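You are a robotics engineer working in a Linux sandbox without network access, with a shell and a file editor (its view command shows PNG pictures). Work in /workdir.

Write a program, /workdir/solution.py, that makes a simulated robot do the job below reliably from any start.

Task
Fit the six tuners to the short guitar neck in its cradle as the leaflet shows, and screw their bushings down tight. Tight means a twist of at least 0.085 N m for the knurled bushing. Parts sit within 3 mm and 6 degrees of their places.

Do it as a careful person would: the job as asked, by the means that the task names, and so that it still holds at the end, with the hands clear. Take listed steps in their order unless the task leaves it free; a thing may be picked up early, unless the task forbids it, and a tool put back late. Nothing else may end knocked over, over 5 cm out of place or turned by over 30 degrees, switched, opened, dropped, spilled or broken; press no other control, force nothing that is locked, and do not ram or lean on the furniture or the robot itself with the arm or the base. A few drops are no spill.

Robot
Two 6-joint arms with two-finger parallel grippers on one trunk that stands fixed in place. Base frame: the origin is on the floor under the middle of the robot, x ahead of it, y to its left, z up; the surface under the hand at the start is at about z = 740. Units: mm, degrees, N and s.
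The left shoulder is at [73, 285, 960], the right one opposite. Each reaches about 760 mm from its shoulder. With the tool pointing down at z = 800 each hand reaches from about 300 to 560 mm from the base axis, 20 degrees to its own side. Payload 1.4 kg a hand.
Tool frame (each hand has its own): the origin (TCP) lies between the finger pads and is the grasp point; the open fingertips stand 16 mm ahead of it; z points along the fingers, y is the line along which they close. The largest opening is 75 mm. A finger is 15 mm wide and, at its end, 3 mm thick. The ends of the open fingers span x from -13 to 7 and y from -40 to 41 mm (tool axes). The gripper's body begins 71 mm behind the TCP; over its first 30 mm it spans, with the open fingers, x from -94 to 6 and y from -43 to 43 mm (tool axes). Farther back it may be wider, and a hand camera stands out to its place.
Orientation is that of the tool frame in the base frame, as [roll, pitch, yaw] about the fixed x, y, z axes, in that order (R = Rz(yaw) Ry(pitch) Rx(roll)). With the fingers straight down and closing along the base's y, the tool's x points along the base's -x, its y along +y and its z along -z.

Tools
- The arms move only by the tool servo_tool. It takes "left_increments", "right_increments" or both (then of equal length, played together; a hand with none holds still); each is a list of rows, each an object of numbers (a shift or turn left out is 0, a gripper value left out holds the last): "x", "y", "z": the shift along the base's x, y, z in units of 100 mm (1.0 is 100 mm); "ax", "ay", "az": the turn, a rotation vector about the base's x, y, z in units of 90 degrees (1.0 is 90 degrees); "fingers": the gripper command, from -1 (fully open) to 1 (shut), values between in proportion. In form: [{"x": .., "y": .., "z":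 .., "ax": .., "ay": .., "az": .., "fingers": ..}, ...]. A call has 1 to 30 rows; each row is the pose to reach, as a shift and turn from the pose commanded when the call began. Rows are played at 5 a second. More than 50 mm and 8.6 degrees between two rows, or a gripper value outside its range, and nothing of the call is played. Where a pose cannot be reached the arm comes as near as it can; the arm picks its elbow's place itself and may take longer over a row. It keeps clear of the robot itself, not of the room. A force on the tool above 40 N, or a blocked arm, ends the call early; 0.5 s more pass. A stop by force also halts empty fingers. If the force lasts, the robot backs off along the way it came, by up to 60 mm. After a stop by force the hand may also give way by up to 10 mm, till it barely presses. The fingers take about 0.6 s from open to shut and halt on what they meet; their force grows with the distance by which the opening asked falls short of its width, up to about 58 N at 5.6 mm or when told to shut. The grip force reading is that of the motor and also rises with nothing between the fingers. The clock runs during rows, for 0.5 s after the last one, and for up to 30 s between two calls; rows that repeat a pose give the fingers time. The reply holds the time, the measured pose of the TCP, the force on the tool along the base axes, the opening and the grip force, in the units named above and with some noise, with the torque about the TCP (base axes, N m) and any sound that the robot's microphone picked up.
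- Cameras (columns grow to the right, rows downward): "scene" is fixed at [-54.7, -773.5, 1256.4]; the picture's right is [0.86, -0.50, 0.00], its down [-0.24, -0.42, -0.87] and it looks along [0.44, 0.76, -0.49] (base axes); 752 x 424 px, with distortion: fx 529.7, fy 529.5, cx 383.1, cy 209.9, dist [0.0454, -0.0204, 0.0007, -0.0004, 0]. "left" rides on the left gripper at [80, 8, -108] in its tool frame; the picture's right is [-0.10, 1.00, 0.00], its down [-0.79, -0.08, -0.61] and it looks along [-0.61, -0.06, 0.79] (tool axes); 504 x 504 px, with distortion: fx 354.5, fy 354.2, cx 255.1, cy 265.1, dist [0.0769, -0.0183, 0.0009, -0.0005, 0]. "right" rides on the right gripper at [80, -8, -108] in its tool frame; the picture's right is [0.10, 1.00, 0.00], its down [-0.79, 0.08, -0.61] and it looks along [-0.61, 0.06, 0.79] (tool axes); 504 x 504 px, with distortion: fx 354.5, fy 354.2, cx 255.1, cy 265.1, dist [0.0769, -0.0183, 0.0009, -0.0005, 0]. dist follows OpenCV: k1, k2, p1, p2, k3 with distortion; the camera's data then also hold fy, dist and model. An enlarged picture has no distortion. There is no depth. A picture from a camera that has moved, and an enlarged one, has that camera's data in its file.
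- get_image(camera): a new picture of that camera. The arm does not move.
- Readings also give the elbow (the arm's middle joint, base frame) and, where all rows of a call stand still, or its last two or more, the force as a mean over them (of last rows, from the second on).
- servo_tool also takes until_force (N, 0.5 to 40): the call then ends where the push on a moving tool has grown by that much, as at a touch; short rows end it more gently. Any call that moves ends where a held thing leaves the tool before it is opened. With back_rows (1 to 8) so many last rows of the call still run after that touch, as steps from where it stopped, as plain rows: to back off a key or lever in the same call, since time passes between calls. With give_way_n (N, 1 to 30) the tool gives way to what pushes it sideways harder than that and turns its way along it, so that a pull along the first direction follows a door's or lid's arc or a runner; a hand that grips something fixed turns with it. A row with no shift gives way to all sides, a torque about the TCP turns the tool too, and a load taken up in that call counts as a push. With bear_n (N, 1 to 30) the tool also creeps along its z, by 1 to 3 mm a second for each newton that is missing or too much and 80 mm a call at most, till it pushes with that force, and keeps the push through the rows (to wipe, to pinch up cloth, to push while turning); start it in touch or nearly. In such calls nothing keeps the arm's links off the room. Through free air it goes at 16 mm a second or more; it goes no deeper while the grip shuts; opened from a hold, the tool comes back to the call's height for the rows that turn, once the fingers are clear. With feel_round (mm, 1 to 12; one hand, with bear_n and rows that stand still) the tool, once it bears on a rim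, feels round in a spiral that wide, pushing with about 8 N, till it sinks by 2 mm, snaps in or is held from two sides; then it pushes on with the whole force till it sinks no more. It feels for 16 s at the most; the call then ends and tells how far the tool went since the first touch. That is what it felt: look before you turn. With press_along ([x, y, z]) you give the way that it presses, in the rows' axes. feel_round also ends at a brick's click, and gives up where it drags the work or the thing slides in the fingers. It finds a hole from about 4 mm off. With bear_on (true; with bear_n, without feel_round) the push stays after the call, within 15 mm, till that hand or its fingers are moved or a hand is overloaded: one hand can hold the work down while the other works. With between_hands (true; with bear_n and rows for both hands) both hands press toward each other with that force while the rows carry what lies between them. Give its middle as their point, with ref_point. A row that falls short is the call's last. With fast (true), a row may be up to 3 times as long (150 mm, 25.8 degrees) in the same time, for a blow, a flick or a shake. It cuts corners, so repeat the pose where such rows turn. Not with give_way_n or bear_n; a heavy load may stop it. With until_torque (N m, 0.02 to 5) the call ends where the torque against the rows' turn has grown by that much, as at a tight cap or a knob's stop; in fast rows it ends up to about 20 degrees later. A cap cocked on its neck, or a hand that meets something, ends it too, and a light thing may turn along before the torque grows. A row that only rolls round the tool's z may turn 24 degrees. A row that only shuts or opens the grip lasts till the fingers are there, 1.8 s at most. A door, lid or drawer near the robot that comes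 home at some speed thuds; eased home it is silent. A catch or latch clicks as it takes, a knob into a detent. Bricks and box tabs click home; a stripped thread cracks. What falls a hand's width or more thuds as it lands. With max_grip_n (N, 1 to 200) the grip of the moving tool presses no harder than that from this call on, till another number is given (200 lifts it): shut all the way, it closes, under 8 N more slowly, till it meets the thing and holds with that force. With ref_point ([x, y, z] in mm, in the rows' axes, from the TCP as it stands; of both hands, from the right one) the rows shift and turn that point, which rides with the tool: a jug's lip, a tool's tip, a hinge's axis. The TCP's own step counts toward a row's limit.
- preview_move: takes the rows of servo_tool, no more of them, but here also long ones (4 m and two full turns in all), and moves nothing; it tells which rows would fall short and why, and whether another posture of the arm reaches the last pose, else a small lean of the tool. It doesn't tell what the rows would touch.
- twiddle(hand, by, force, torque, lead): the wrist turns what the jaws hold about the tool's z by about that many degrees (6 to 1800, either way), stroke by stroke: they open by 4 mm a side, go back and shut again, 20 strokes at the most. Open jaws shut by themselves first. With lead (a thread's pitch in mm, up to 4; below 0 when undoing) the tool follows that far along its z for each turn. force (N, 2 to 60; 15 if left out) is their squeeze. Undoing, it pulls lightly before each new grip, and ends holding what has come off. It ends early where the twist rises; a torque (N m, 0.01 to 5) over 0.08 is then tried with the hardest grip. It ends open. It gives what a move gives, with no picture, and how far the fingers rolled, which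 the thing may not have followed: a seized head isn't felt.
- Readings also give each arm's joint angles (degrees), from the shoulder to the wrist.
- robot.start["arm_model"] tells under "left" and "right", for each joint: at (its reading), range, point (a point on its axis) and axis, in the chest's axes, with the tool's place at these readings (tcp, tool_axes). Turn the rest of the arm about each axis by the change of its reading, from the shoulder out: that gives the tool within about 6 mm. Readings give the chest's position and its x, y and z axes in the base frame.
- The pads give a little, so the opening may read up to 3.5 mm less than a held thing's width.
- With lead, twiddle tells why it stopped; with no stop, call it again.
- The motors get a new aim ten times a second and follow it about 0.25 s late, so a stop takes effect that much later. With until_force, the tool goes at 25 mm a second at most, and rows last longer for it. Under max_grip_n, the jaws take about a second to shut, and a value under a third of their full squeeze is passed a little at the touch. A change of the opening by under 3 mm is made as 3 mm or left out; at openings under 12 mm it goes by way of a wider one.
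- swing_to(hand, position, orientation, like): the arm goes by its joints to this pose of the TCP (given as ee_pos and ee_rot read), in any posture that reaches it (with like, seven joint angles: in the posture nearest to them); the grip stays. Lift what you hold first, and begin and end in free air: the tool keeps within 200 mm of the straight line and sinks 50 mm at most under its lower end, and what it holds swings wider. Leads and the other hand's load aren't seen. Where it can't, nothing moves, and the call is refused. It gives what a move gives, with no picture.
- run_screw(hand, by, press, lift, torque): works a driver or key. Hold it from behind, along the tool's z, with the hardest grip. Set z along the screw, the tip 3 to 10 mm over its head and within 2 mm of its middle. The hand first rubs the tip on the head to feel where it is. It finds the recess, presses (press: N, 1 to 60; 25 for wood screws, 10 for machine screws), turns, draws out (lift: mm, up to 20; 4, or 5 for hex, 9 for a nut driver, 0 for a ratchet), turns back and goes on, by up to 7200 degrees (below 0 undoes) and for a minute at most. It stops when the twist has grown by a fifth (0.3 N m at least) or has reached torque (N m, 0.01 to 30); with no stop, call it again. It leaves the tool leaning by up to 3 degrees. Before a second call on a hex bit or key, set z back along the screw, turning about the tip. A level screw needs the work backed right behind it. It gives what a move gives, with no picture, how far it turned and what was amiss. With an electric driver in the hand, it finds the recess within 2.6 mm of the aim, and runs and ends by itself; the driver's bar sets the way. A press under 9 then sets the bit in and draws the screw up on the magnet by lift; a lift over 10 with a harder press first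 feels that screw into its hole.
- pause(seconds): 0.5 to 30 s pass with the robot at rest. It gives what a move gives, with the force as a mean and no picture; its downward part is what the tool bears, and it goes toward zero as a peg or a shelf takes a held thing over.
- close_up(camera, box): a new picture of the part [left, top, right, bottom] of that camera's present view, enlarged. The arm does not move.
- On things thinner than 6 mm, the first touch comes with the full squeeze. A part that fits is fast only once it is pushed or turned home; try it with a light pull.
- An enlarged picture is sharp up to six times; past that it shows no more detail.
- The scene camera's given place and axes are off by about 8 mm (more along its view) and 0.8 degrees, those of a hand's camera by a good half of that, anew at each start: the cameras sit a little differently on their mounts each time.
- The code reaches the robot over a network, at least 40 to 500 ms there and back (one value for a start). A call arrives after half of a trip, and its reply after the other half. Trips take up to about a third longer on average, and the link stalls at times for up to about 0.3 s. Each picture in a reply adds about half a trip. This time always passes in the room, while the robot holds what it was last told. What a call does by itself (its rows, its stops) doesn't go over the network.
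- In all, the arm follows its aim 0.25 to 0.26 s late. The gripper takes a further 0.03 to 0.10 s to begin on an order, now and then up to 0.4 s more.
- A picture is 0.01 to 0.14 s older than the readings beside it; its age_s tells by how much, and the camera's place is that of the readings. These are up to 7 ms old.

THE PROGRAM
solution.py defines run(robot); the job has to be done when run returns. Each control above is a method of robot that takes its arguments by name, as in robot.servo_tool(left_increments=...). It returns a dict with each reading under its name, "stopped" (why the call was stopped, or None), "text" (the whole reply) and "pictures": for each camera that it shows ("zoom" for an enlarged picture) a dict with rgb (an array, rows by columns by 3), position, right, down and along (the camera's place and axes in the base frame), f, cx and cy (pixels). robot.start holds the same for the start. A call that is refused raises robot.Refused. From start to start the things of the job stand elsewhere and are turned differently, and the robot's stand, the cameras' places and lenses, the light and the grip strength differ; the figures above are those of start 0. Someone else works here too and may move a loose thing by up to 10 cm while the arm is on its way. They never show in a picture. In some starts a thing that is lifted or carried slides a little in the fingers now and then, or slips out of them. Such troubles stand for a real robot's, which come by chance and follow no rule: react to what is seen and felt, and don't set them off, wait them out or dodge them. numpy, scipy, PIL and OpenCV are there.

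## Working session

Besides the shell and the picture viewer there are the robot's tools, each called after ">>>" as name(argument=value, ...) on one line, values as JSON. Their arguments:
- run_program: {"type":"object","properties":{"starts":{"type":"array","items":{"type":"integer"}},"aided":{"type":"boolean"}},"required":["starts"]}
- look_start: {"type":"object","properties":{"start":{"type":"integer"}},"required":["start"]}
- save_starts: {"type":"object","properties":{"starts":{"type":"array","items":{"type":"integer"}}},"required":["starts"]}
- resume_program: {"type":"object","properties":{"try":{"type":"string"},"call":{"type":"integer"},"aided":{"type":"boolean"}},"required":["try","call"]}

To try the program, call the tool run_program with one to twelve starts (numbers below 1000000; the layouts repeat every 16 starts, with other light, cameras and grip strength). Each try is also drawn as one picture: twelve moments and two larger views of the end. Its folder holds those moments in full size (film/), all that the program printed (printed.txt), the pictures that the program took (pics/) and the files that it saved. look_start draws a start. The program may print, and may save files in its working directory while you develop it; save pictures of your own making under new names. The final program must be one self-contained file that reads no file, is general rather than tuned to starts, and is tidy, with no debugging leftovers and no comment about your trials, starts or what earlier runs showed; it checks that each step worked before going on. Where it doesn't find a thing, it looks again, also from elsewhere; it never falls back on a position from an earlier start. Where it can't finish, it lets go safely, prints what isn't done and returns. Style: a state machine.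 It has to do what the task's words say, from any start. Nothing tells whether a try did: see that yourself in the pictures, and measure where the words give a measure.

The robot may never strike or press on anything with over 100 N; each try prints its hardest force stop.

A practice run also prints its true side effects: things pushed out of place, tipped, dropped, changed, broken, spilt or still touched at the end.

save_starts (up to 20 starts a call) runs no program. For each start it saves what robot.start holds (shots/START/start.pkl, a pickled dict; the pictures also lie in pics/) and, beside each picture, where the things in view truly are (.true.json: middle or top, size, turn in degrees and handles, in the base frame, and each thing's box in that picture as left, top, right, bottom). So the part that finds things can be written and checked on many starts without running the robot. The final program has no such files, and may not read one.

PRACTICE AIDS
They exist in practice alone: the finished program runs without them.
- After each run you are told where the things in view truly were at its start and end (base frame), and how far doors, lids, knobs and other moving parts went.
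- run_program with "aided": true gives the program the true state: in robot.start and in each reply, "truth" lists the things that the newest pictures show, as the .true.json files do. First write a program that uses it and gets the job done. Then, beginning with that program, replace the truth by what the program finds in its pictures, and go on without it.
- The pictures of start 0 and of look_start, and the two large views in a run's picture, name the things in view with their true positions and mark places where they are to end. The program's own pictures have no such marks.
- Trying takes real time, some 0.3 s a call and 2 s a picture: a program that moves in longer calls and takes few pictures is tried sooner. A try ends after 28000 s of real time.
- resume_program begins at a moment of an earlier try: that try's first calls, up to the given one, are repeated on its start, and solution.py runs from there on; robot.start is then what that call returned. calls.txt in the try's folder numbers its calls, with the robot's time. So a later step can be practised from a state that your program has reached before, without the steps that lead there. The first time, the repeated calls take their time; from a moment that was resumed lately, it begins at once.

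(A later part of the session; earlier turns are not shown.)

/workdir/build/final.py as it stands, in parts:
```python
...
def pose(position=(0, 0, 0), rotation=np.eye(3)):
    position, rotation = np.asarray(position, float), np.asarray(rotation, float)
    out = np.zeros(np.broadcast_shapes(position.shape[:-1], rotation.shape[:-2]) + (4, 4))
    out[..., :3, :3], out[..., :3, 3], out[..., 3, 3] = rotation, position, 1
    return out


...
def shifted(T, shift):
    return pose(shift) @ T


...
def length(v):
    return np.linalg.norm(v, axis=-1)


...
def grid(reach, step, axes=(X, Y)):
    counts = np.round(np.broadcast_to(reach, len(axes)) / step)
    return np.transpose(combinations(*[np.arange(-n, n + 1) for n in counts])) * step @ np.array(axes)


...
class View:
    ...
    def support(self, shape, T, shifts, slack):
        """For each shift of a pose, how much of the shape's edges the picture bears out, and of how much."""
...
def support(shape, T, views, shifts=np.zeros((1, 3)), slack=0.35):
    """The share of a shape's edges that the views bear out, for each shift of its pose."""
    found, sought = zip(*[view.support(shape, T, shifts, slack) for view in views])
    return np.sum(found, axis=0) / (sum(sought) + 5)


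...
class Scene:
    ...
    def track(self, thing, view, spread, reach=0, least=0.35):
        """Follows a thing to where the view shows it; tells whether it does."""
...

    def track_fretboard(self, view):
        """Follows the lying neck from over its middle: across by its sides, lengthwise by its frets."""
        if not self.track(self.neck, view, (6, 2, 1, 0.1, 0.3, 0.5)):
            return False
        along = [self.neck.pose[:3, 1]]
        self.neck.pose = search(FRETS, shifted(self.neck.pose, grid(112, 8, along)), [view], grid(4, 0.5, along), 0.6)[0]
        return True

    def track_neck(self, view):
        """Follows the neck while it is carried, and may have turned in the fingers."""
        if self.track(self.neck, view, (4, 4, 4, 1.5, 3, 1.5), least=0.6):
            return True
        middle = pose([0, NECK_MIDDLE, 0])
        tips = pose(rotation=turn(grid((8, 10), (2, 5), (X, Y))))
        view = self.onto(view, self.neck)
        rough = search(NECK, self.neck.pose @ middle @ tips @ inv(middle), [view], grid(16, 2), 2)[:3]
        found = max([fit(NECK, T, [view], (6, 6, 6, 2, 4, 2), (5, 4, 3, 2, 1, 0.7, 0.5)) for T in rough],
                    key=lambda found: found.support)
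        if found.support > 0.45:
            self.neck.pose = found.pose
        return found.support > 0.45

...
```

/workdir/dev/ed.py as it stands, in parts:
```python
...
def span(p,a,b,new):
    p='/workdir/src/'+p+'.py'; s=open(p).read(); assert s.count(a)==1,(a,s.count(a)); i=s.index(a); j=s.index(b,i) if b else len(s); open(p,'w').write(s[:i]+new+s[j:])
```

```bash
cd /workdir; sed -n 260,600p src/9_job.py; cat dev/harness.py dev/go.py dev/off.py dev/ed.py
```

```text
        arm.line(backed(tool, 45), hold=2)

    # ---- fitting

    def enter(self, find_mouth, overtravel):
        """Brings the held part into an opening; returns its pose at the opening's mouth.

        find_mouth gives that pose from a view, and the view's size; where the part lands on the rim,
        the touch tells how far it is from the camera, and the next try goes a little to one side."""
        arm, part, _, planned = self.hold

        def aim():
            part.pose = arm.tool() @ self.hold.offset
            view = arm.look((part.middle + self.goal[:3, 3]) / 2, 125 if part.kind is TUNERS else 100)
            self.study_hold(view)
            if (strides(gap(planned, self.hold.offset)) > (5, 8)).any():
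                raise Trouble(f"the {part.kind.name} has slid in the fingers")
            return find_mouth(view), view.eye

        mouth, eye = aim()
        arm.line(raised(mouth, 13) @ inv(self.hold.offset), hold=2)
        for aside in (0, 0, 0, 0.7, -0.7, 0, 1.3, -1.3, 0, 0.7, -0.7, 2, -2):
            mouth, eye = aim()
            arm.line(raised(mouth, 5) @ inv(self.hold.offset), stride=4, hold=2)
            mouth, eye = aim()
            mouth = shifted(mouth, aside * unit((mouth[:3, 3] - eye) * [1, 1, 0]))
            arm.creep(raised(mouth, 2) @ inv(self.hold.offset))
            unloaded = arm.force[2]
            if all(self.sink(mouth, depth, unloaded) for depth in overtravel):
                return mouth
            mouth, eye = aim()
            sight = unit(part.position - eye)
            correction = np.clip((mouth[2, 3] - part.position[2]) / sight[2], -1.5, 1.5) * sight
            self.hold = self.hold._replace(offset=shifted(self.hold.offset, correction @ arm.tool()[:3, :3]))
            arm.line(raised(mouth, 13) @ inv(self.hold.offset), stride=8)
        raise Trouble(f"the {part.kind.name} won't go into its place")

    def sink(self, mouth, depth, unloaded):
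        """Lowers the held part to a depth under the mouth; tells whether it went there freely."""
        arm, tool = self.hold.arm, raised(mouth, -depth) @ inv(self.hold.offset)
        arm.creep(tool, hold=2)
        return (arm.tool()[2, 3] - tool[2, 3]) / 2 + (arm.force[2] - unloaded) / 8 < 1.7

    def seat_tuner(self):
        scene, (arm, part, _, _) = self.scene, self.hold
        pocket = scene.pocket(self.place)
        mouth = self.enter(lambda view: scene.local(scene.cradle, view) @ raised(pocket, POCKET_DEPTH), [4.5])
        depth = min(POCKET_DEPTH, apply(inv(self.hold.offset), TIP * Z)[2])
        arm.creep(shifted(mouth, -0.8 * mouth[:3, 0] - depth * Z) @ inv(self.hold.offset), gain=0)
        self.let_go()
        part.place, self.inspected = self.place, False
        if not scene.check_tuner(part, arm.look(part.middle, 130)):
            part.mishaps += 1
            self.look_for(part.position)
        return State.DECIDE

    def set_bushing(self):
        scene, (arm, part, _, _) = self.scene, self.hold
        self.enter(lambda view: pose(scene.post_top(self.place, view), self.goal[:3, :3]), [3.5, 7.5])
        self.let_go()
        part.place, self.inspected = self.place, False
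        if scene.check_bushing(part, arm.look(part.middle, 100)) is None:
            self.look_for(part.position)
        return State.DECIDE

    def take_neck(self, goal, beside=None):
        scene, arm = self.scene, self.left
        for _ in range(3):
            choice = neck_choice(arm, scene, goal)
            if choice.cost == np.inf:
                raise Trouble("there is no way to take the neck")
            self.go(arm, backed(choice.tool, HOVER + 10), choice.grip.opening, beside)
            grasp = inv(scene.neck.pose) @ choice.tool
            if not scene.track_fretboard(arm.look()):
                scene.neck = None
                raise Trouble("the neck is no longer where it was")
            if length(gap(choice.tool, scene.neck.pose @ grasp)[:3]) < 6:
                return self.take(choice._replace(tool=scene.neck.pose @ grasp), 200)
        raise Trouble("the neck keeps shifting")

    def lay_neck(self):
        """The left hand lowers the neck over the posts, led by the right hand's camera."""
        scene, arm, watcher = self.scene, self.left, self.right
        seat = scene.cradle.pose @ NECK_SEAT
        reserved = [Thing(NECK, raised(T, LIFT)) for T in (scene.neck.pose, seat)] + [Thing(NECK_HAND, seat)]
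        cost, T = watcher.vantage(seat[:3, 3], 200, Relief([scene.bounds, *scene.things(scene.trunk), *reserved]))
        if cost == np.inf:
            raise Trouble("the right camera can't watch the posts")
        self.go(watcher, T, OPEN)
        seat = scene.local(scene.cradle, watcher.look(scene.cradle.position, 190)) @ seat
        self.inspected = False
        self.take_neck(seat, watcher)
        arm.line(raised(seat, 42) @ inv(self.hold.offset), stride=15, hold=3)

        def miss(height, gain):
            scene.neck.pose = arm.tool() @ self.hold.offset
            view = watcher.look(apply(scene.neck.pose, [0, 30, 0]), 250)
            if not scene.track_neck(view):
                raise Trouble("the neck is not to be seen over the block")
            step = gap(arm.tool() @ self.hold.offset, scene.neck.pose)
            self.hold = self.hold._replace(offset=inv(arm.tool()) @ nudged(arm.tool() @ self.hold.offset, gain * step))
            return gap(scene.neck.pose, raised(seat, height))

        for _ in range(5):
            for height, tolerance in ((38, 3), (32, 1.2)):
                for count in range(6):
                    error = miss(height, 0.6 if count else 1)
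                    if length(error[:2]) < tolerance and abs(error[2]) < 2 and length(error[3:]) < 0.6:
                        break
                    arm.creep(raised(seat, height) @ inv(self.hold.offset), hold=2)
            arm.creep(raised(seat, 21) @ inv(self.hold.offset), hold=2)
            if miss(21, 0)[2] > -4.5:
                break
            arm.line(raised(seat, 42) @ inv(self.hold.offset), stride=6, hold=2)
        else:
            raise Trouble("the neck won't go over the posts")
        for height in (10, 3, -1.5):
            arm.creep(raised(seat, height) @ inv(self.hold.offset), hold=2)
            miss(height, 0)
        self.let_go()
        scene.neck.pose, self.neck_seated = seat, True
        return State.INSPECT

    def lift_neck_off(self):
        self.take_neck(self.neck_home)
        self.neck_seated = self.inspected = False
        self.left.line(raised(self.neck_home, LIFT) @ inv(self.hold.offset), stride=15)
        self.lay_down(self.neck_home)
        return State.INSPECT

    def screw(self):
        scene = self.scene
        part = min((part for part in scene.fitted(BUSHINGS).values() if not part.tight), key=lambda part: part.mishaps)
        part.mishaps, self.inspected = part.mishaps + 1, False
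        foot = apply(scene.neck.pose, PLACES[part.place] + 3.5 * Z)
        arm, tools = strokes(self.arms, foot, scene.relief(part))
        middle = tools[len(tools) // 2]
        self.go(arm, raised(middle, 45), BUSHINGS.grips[0].opening)
        arm.line(raised(middle, 20), hold=2)
        if scene.check_bushing(part, arm.look(part.middle, 100)) is None:
            self.look_for(foot)
            raise Trouble("a bushing is no longer on its post")
        error = (part.position - foot) * [1, 1, 0]
        arm.line(shifted(middle, error), stride=8)
        self.tighten(part, arm, arm.joints(shifted(tools, error)))
        arm.grip(BUSHINGS.grips[0].opening)
        arm.line(raised(arm.tool(), 12), stride=6, hold=0)
        arm.line(raised(arm.tool(), 20), hold=2)
        height = scene.check_bushing(part, arm.look(part.middle, 100))
        part.tight = height is not None and (height < 4 or part.turned > 0.85 * THREAD)
        if not part.tight:
            raise Trouble("a bushing did not come all the way down")
        return State.DECIDE

    def tighten(self, part, arm, path):
        """Turns a bushing stroke by stroke, slower toward the end, till it has twice resisted the wanted twist."""
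        grip_, resisted = BUSHINGS.grips[0], False

        def reached():
            return np.abs(path[:, 5] - arm.q[5]).argmin()

        for _ in range(int(1.5 * THREAD / STROKE_STEP / len(path)) + 1):
            arm.follow([*path[reached():0:-4], path[0]], fast=True)
            arm.grip(0)
            if abs(arm.width - grip_.width) > 2.5:
                raise Trouble("the jaws missed the bushing's head")
            while (start := reached()) < len(path) - 4:
                if resisted:
                    rest = np.linspace(path[start], path[start + 4], 11)[1:]
                    free = arm.follow(rest, free=False, until_torque=1.2 * TWIST)
                elif part.turned + STROKE_STEP * len(path) < 0.92 * THREAD:
                    free = arm.follow(path[:start:-4][::-1], free=False, until_torque=TWIST, fast=True)
                else:
                    free = arm.follow(path[start + 1:], free=False, until_torque=TWIST)
                part.turned += STROKE_STEP * (reached() - start)
                if resisted and not free:
                    return
                resisted = not free
            arm.grip(grip_.opening)
        raise Trouble("a bushing turns on and on without drawing tight")

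    # ---- checking and clearing up

    def inspect(self):
        """Looks over cradle, neck and fitted parts, and believes only what it sees."""
        scene, eyes = self.scene, []
        for distance, size in ((210, 220), (260, 300), (330, 500)):
            arm = self.face(scene.cradle.position + 20 * Z, distance, eyes)
            if arm:
                view = arm.look(scene.cradle.position + 15 * Z, size)
                eyes.append(view.eye)
                if scene.track_cradle(view):
                    break
        else:
            scene.neck = None
            raise Trouble("the cradle or the neck on it is not to be made out")
        bushings, laid = scene.fitted(BUSHINGS), self.neck_seated
        self.neck_seated = scene.neck_is_seated()
        if laid and not self.neck_seated:
            raise Trouble("the neck does not lie in its seat")
        for place, tuner in scene.fitted(TUNERS).items():
            if not bushings and not scene.check_tuner(tuner, view):
                self.look_for(tuner.position)
        for bushing in bushings.values():
            if not bushing.tight and scene.check_bushing(bushing, view) is None:
                self.look_for(bushing.position)
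        self.inspected = True
        return State.DECIDE

    def recover(self):
        """Gives a part that is still held a second chance; else empties the hands and takes a fresh look."""
        if self.holding() and isinstance(self.hold.thing, Part) and self.hold.thing.mishaps < 2:
            self.hold.thing.mishaps += 1
            self.rise(self.hold.arm)
            return State.CARRY
        self.empty_hands()
        if not self.calibrated:
            return State.CALIBRATE
        return State.INSPECT if self.scene.neck else State.SURVEY

    def holding(self):
        return self.hold is not None and self.hold.arm.width > 0.6 * self.hold.grip.width

    def rise(self, arm):
        tool = arm.tool()
        tools = [backed(tool, height, 0) for height in np.arange(5, np.clip(BLOCK_TOP + 100 - tool[2, 3], 0, 70), 5)]
        arm.line(([tool] + [T for T in tools if arm.margin(T) > -2])[-1], stride=8, hold=2)

    def empty_hands(self):
        if self.hold:
            arm, thing = self.hold.arm, self.hold.thing
            try:
                if self.holding():
                    self.put_away()
            except Trouble as trouble:
                print(f"Letting go where the hand is: {trouble}")
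                self.set_down()
            self.hold, arm.load = None, np.zeros((0, 3))
            self.scene.forget(thing)
            self.look_for(arm.tool()[:3, 3])
        for arm in self.out:
            if arm.width < 50:
                arm.grip(arm.width + 12)
            self.rise(arm)

    def put_away(self):
        """Lays what is held on a free part of the table."""
        arm, thing, grip_, offset = self.hold
        self.rise(arm)
        if thing is self.scene.neck:
            arm.line(raised(self.neck_home, LIFT + 10) @ inv(offset), stride=15)
            return self.lay_down(self.neck_home)
        rotation = arm.tool()[:3, :3]
        height = 1.5 - (arm.body() @ rotation[2]).min()
        tools = pose(clearings(self.scene, [arm])[:, None] + height * Z, about(Z, np.arange(0, 360, 15)) @ rotation)
        cost, index = cheapest(arm, raised(tools, 3), np.zeros(tools.shape[:2]), grip_, self.obstacles())
        if cost == np.inf:
            raise Trouble("there is no free place within reach")
        self.go(arm, raised(tools[index], HOVER))
        self.lay_down(tools[index] @ offset)

    def set_down(self):
        """Lowers the hand till it touches, and opens it."""
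        arm, tool = self.hold.arm, self.hold.arm.tool()
        try:
            arm.line(raised(tool, TABLE - apply(tool, arm.body())[:, 2].min()), stride=5, until_force=7)
        except Trouble as trouble:
            print(f"Touched down: {trouble}")
        self.let_go()

    def finish(self):
        try:
            self.empty_hands()
            for arm in list(self.out):
                self.park(arm)
        except (Trouble, self.robot.Refused) as trouble:
            print(f"The hands could not be parked: {trouble}")
        bushings = self.scene.fitted(BUSHINGS).values()
        left_over = {"tuners not in their pockets": len(PLACES) - len(self.scene.fitted(TUNERS)),
                     "neck not in its seat": int(not self.neck_seated),
                     "bushings not screwed tight": len(PLACES) - sum(part.tight for part in bushings)}
        undone = [f"{count} {what}" for what, count in left_over.items() if count]
        print("Not done: " + ", ".join(undone) if undone else "All six tuners are fitted and their bushings are tight.")


def run(robot):
    Job(robot).run()
"""runs the built program with logging; STOP=callable(job,state) ends early; resumes from pickles"""
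from dv import *
import traceback,io,glob,builtins
LOG=None; VIEWS=[]; SPY=None
def log(*a):
    LOG.write(' '.join(str(x) for x in a)+'\n'); LOG.flush()
def short(t): return '%s%s y%d t%d'%(t['name'].split()[-1][:4],[int(c) for c in t['centre']],t.get('yaw',0),t.get('tilt',0))
def near(p,n=1):
    T=[t for t in SPY.truth if 'centre' in t and any(k in t['name'] for k in('sealed','knurled','guitar neck'))]
    return ' '.join(short(t) for t in sorted(T,key=lambda t:length(np.subtract(t['centre'],p)))[:n])
def P(T): return '%s t%.1f b%.0f'%(T[:3,3].round(1),tilt(T),bearing(T[:3,0]))
def wrap(cls,name,after=None,before=None):
    f=getattr(cls,name)
    def g(*a,**k):
        b=before(*a,**k) if before else None
        r=f(*a,**k)
        if after: after(r,b,*a,**k)
        return r
    setattr(cls,name,g)
NAMES={id(getattr(F,n)):n for n in 'TUNER BUSHING CRADLE NECK BOARD POST LEAFLET'.split()}
class Pick(pickle.Pickler):
    def persistent_id(s,o):
        if isinstance(o,Spy): return 'robot'
        return GLOBALS.get(id(o))
class Unpick(pickle.Unpickler):
    def persistent_load(s,k): return SPY if k=='robot' else eval(k,vars(F))
GLOBALS={id(eval(k,vars(F))):k for k in [n for n,v in vars(F).items() if isinstance(v,(Shape,Kind,Grip))]+['%s.grips[%d]'%(k,i) for k in('TUNERS','BUSHINGS') for i in range(len(getattr(F,k).grips))]}
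def install():
    def say(*a):
        log('PRINT',*a); builtins.print(*a); e=sys.exc_info()[1]
        if e is not None and not isinstance(e,Trouble): log(traceback.format_exc())
    F.print=say
    import dv; dv.print=log
    def looked(v,b,arm,point=None,size=None):
        v.n=len(VIEWS); v.rec=dict(pack(v),call=SPY.n,truth=[t for t in SPY.truth if 'centre' in t],point=point,size=size,fits=[]); v.rec.pop('png'); v.rec['pic']=SPY.npic; VIEWS.append(v.rec)
        cv2.imwrite('v%04d.jpg'%v.n,v.rgb[...,::-1],[cv2.IMWRITE_JPEG_QUALITY,95])
    wrap(Arm,'look',looked)
    def fitted(r,b,shape,T,views,*a,**k):
        for v in views: v.rec['fits'].append((NAMES.get(id(shape)),r.pose,r.support,[(GLOBALS.get(id(t.shape)),t.pose.copy()) for t in v.screens[1:]]))
    wrap(F,'fit',fitted)
    last=lambda:'v%d '%(len(VIEWS)-1)+' '.join('%s%.2f'%(k[0],max(f[2] for f in VIEWS[-1]['fits'] if f[0]==k)) for k in dict.fromkeys(f[0] for f in VIEWS[-1]['fits']) if k)
    wrap(Scene,'examine',lambda r,b,s,arm,p,lv:log('  examine',p.round(),last(),'->',(s.parts[-1].kind.name+' '+P(s.parts[-1].pose)+' | '+near(s.parts[-1].middle)) if len(s.dismissed)==b else 'nothing'),lambda s,*a:len(s.dismissed))
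    wrap(Scene,'take_stock',lambda r,b,s,arm,*a:log('  stock v%d'%r.n,arm.side,'parts',len(s.parts),'dropped',[p.middle.round() for p in b if p not in s.parts]),lambda s,*a:list(s.parts))
    wrap(Scene,'sight',lambda r,b,s,p,arm:log('  sight',r,last(),P(p.pose),'moved',gap(b,p.pose)[:3].round(1),'|',near(p.middle)),lambda s,p,arm:p.pose)
    wrap(Scene,'track',lambda r,b,s,t,v,*a,**k:(not r or v.rec['size']) and log('  track',NAMES[id(t.shape)],r,last(),P(t.pose),'moved',gap(b,t.pose).round(1)),lambda s,t,*a,**k:t.pose)
    wrap(Scene,'track_fretboard',lambda r,b,s,v:log('  fretboard',r,last(),P(s.neck.pose),'moved',gap(b,s.neck.pose).round(1),'|',near(s.neck.middle if 0 else apply(s.neck.pose,[0,217,0]))),lambda s,v:s.neck.pose)
    wrap(Scene,'local',lambda r,b,s,t,v:log('    local',last(),gap(t.pose,r@t.pose).round(1)))
    wrap(Scene,'check_tuner',lambda r,b,s,p,v:log('  check_tuner',r,gap(s.pocket(b),p.pose).round(1),'|',near(p.middle)),lambda s,p,v:p.place)
    wrap(Scene,'check_bushing',lambda r,b,s,p,v:log('  check_bushing',r if r is None else round(r,2),last(),P(p.pose),'|',near(p.middle)))
    wrap(Scene,'find_large_things',lambda r,b,s,v:log('  large',[t and P(t.pose) for t in(s.neck,s.board,s.leaflet)]))
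    wrap(Job,'study_hold',lambda r,b,j,v,*a:log('  hold',last(),'w%.1f'%j.hold.arm.width,'offset',j.hold.offset[:3,3].round(1),'change',gap(b,j.hold.offset).round(1),'at',P(j.hold.thing.pose),'|',near(j.hold.thing.middle)),lambda j,*a:j.hold.offset)
    wrap(Job,'sink',lambda r,b,j,m,d,u:log('  sink',d,r,'lag',gap(raised(m,-d)@inv(j.hold.offset),j.hold.arm.tool())[:3].round(1),'F',j.hold.arm.force,'before %.1f'%u),lambda j,*a:j.hold.arm.force[2])
    wrap(Job,'take',lambda r,b,j,c,*a:log('  took w%.1f'%c.arm.width,SPY.stamp()),lambda j,c,*a:log('  take cost %.1f'%c.cost,c.arm.side,'w',c.grip.width,P(c.tool),'q',c.arm.joints(c.tool).round()))
    wrap(Route,'destination',lambda r,b,s,h:log('  destination',r[0],P(r[1]),'q',h.arm.joints(r[1]@inv(h.offset)).round()))
    wrap(Arm,'grip',lambda r,b,a,o,**k:VERBOSE and log('    grip',o,'w%.1f'%a.width,'err',gap(a.goal,a.tool())[:3].round(1),'F',a.force))
    wrap(Arm,'follow',lambda r,b,a,p,*x,**k:k.get('free',True) or log('    turn',r,'q6 %.0f lag %.2f'%(a.q[5],(a.aim-a.q)[5]),'err',gap(a.goal,a.tool())[:3].round(1),'F',a.force,'M',a.torque))
    for nm in('line','creep'): wrap(Arm,nm,lambda r,b,a,T,*x,nm=nm,**k:VERBOSE>1 and log('      ',nm,r,'by',gap(b,T)[:3].round(1),'err',gap(T,a.tool()).round(1),'F',a.force),lambda a,*x,**k:a.tool())
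    wrap(F,'strokes',lambda r,b,*a:log('  strokes',r[0].side,len(r[1])*5,'lean %.0f'%(180-tilt(r[1][0])),'q3min %.0f'%r[0].joints(r[1])[:,2].min()))
VERBOSE=0
def main(robot,stop=None,resume=None,hook=None):
    global LOG,SPY
    LOG=open('log.txt','w'); SPY=Spy(robot); install(); state=State.CALIBRATE
    if resume:
        job,name=Unpick(open(resume,'rb')).load(); state=State[name]; SPY.n=int(resume.split('_')[-1][:-4])
    else: job=Job(SPY)
    os.makedirs('states',exist_ok=True)
    class Stop(BaseException): pass
    for st in State:
        def before(j,*a,st=st):
            if st is not State.DECIDE:
                log('==',st.name,SPY.stamp()); Pick(open('states/%s_%d.pkl'%(st.name,SPY.n),'wb')).dump((j,st.name))
                if stop and stop(j,st): raise Stop
        wrap(Job,st.value,None,before)
    if hook: state=hook(job,state) or state
    try: job.run(state)
    except Stop: pass
    except Exception: log(traceback.format_exc()); builtins.print(traceback.format_exc()[-700:])
    log('END',SPY.stamp()); builtins.print(SPY.stamp()); pickle.dump(VIEWS,open('views.pkl','wb'))
"""python3 dev/go.py STOPS [resume.pkl] : builds and writes the harness stub"""
import sys,glob
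sys.path.insert(0,'/workdir/dev'); import build
build.build()
stops=sys.argv[1]; res=None
if len(sys.argv)>2 and sys.argv[2]!='-':
    res=glob.glob('/workdir/runs/%s/states/*_%s.pkl'%tuple(sys.argv[2].split(':')))[0]; print(res)
extra=sys.argv[3] if len(sys.argv)>3 else ''
cond='s.name in %r'%stops.split(',') if not stops.startswith('=') else stops[1:]
open('/workdir/solution.py','w').write("import sys\nsys.path.insert(0,'/workdir/dev')\nfrom harness import *\n%s\ndef run(robot): main(robot,stop=lambda j,s:%s,resume=%r,hook=globals().get('hook'))\n"%(extra,cond,res))
"""offline: load a saved state with a kinematic stand-in for the robot"""
from harness import *
import harness
class Halt(Exception): pass
class Fake:
    Refused=Halt
    def __init__(s): s.job=None; s.n=0; s.rows=[]
    def servo_tool(s,**k):
        out=dict(stopped=None,text='',pictures={})
        for a in s.job.arms:
            T=forward(a.side,a.aim); w=a.width
            if a.side+'_increments' in k:
                R=k[a.side+'_increments']; st=np.array([[r[c] for c in('x','y','z','ax','ay','az')] for r in R])*np.repeat([100,90],3)
                Ts=nudged(T,st); q=inverse(a.side,Ts); s.rows.append(q); T=Ts[-1]
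                if 'fingers' in R[-1]: w=37.5*(1-R[-1]['fingers'])
            out.update({a.side+'_ee_pos':T[:3,3],a.side+'_ee_rot':Rotation.from_matrix(T[:3,:3]).as_euler('xyz',degrees=True),a.side+'_gripper_width':w,a.side+'_wrist_force':np.zeros(3),a.side+'_wrist_torque':np.zeros(3)})
        return out
    def close_up(s,**k): raise Halt
def state(run,call):
    harness.SPY=Fake(); f=glob.glob('/workdir/runs/%s/states/*_%s.pkl'%(run,call))[0]
    job,name=Unpick(open(f,'rb')).load(); harness.SPY.job=job; return job,name
def step(job,name):
    try: return getattr(job,State[name].value)()
    except Halt: pass
def edit(p,*pairs):
    p='/workdir/src/'+p+'.py'; s=open(p).read()
    for a,b in pairs:
        assert s.count(a)==1,(p,a,s.count(a))
        s=s.replace(a,b)
    open(p,'w').write(s)
def span(p,a,b,new):
    p='/workdir/src/'+p+'.py'; s=open(p).read(); assert s.count(a)==1,(a,s.count(a)); i=s.index(a); j=s.index(b,i) if b else len(s); open(p,'w').write(s[:i]+new+s[j:])
```

```bash
cd /workdir/dev; python3 - <<'E'
from ed import *
span('7_scene','    def track_fretboard','    def track_neck','''    def track_fretboard(self, view):
        """Follows the lying neck by its sides; tells whether these and its frets are about where they were."""
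        if not self.track(self.neck, view, (6, 2, 1, 0.1, 0.3, 0.5)):
            return False
        along = [self.neck.pose[:3, 1]]
        shifts = grid(112, 8, along)
        scores = np.array([support(FRETS, T, [view], grid(4, 0.5, along), 0.6).max() for T in shifted(self.neck.pose, shifts)])
        return scores[length(shifts) < 36].max() > scores.max() - 0.2

''')
E
cd ..; python3 dev/go.py '=s.name=="FINISH" or j.troubles>5 or s.name=="SCREW" and any(p.tight for p in j.scene.parts)'; cat solution.py; df -h /workdir | tail -1; du -sh runs; free -m
```

```text
import sys
sys.path.insert(0,'/workdir/dev')
from harness import *

def run(robot): main(robot,stop=lambda j,s:s.name=="FINISH" or j.troubles>5 or s.name=="SCREW" and any(p.tight for p in j.scene.parts),resume=None,hook=globals().get('hook'))
/dev/vda        252G  3.7G   78G   5% /
2.2G	runs
               total        used        free      shared  buff/cache   available
Mem:            3984         333        3342          13         537        3651
Swap:              0           0           0
```

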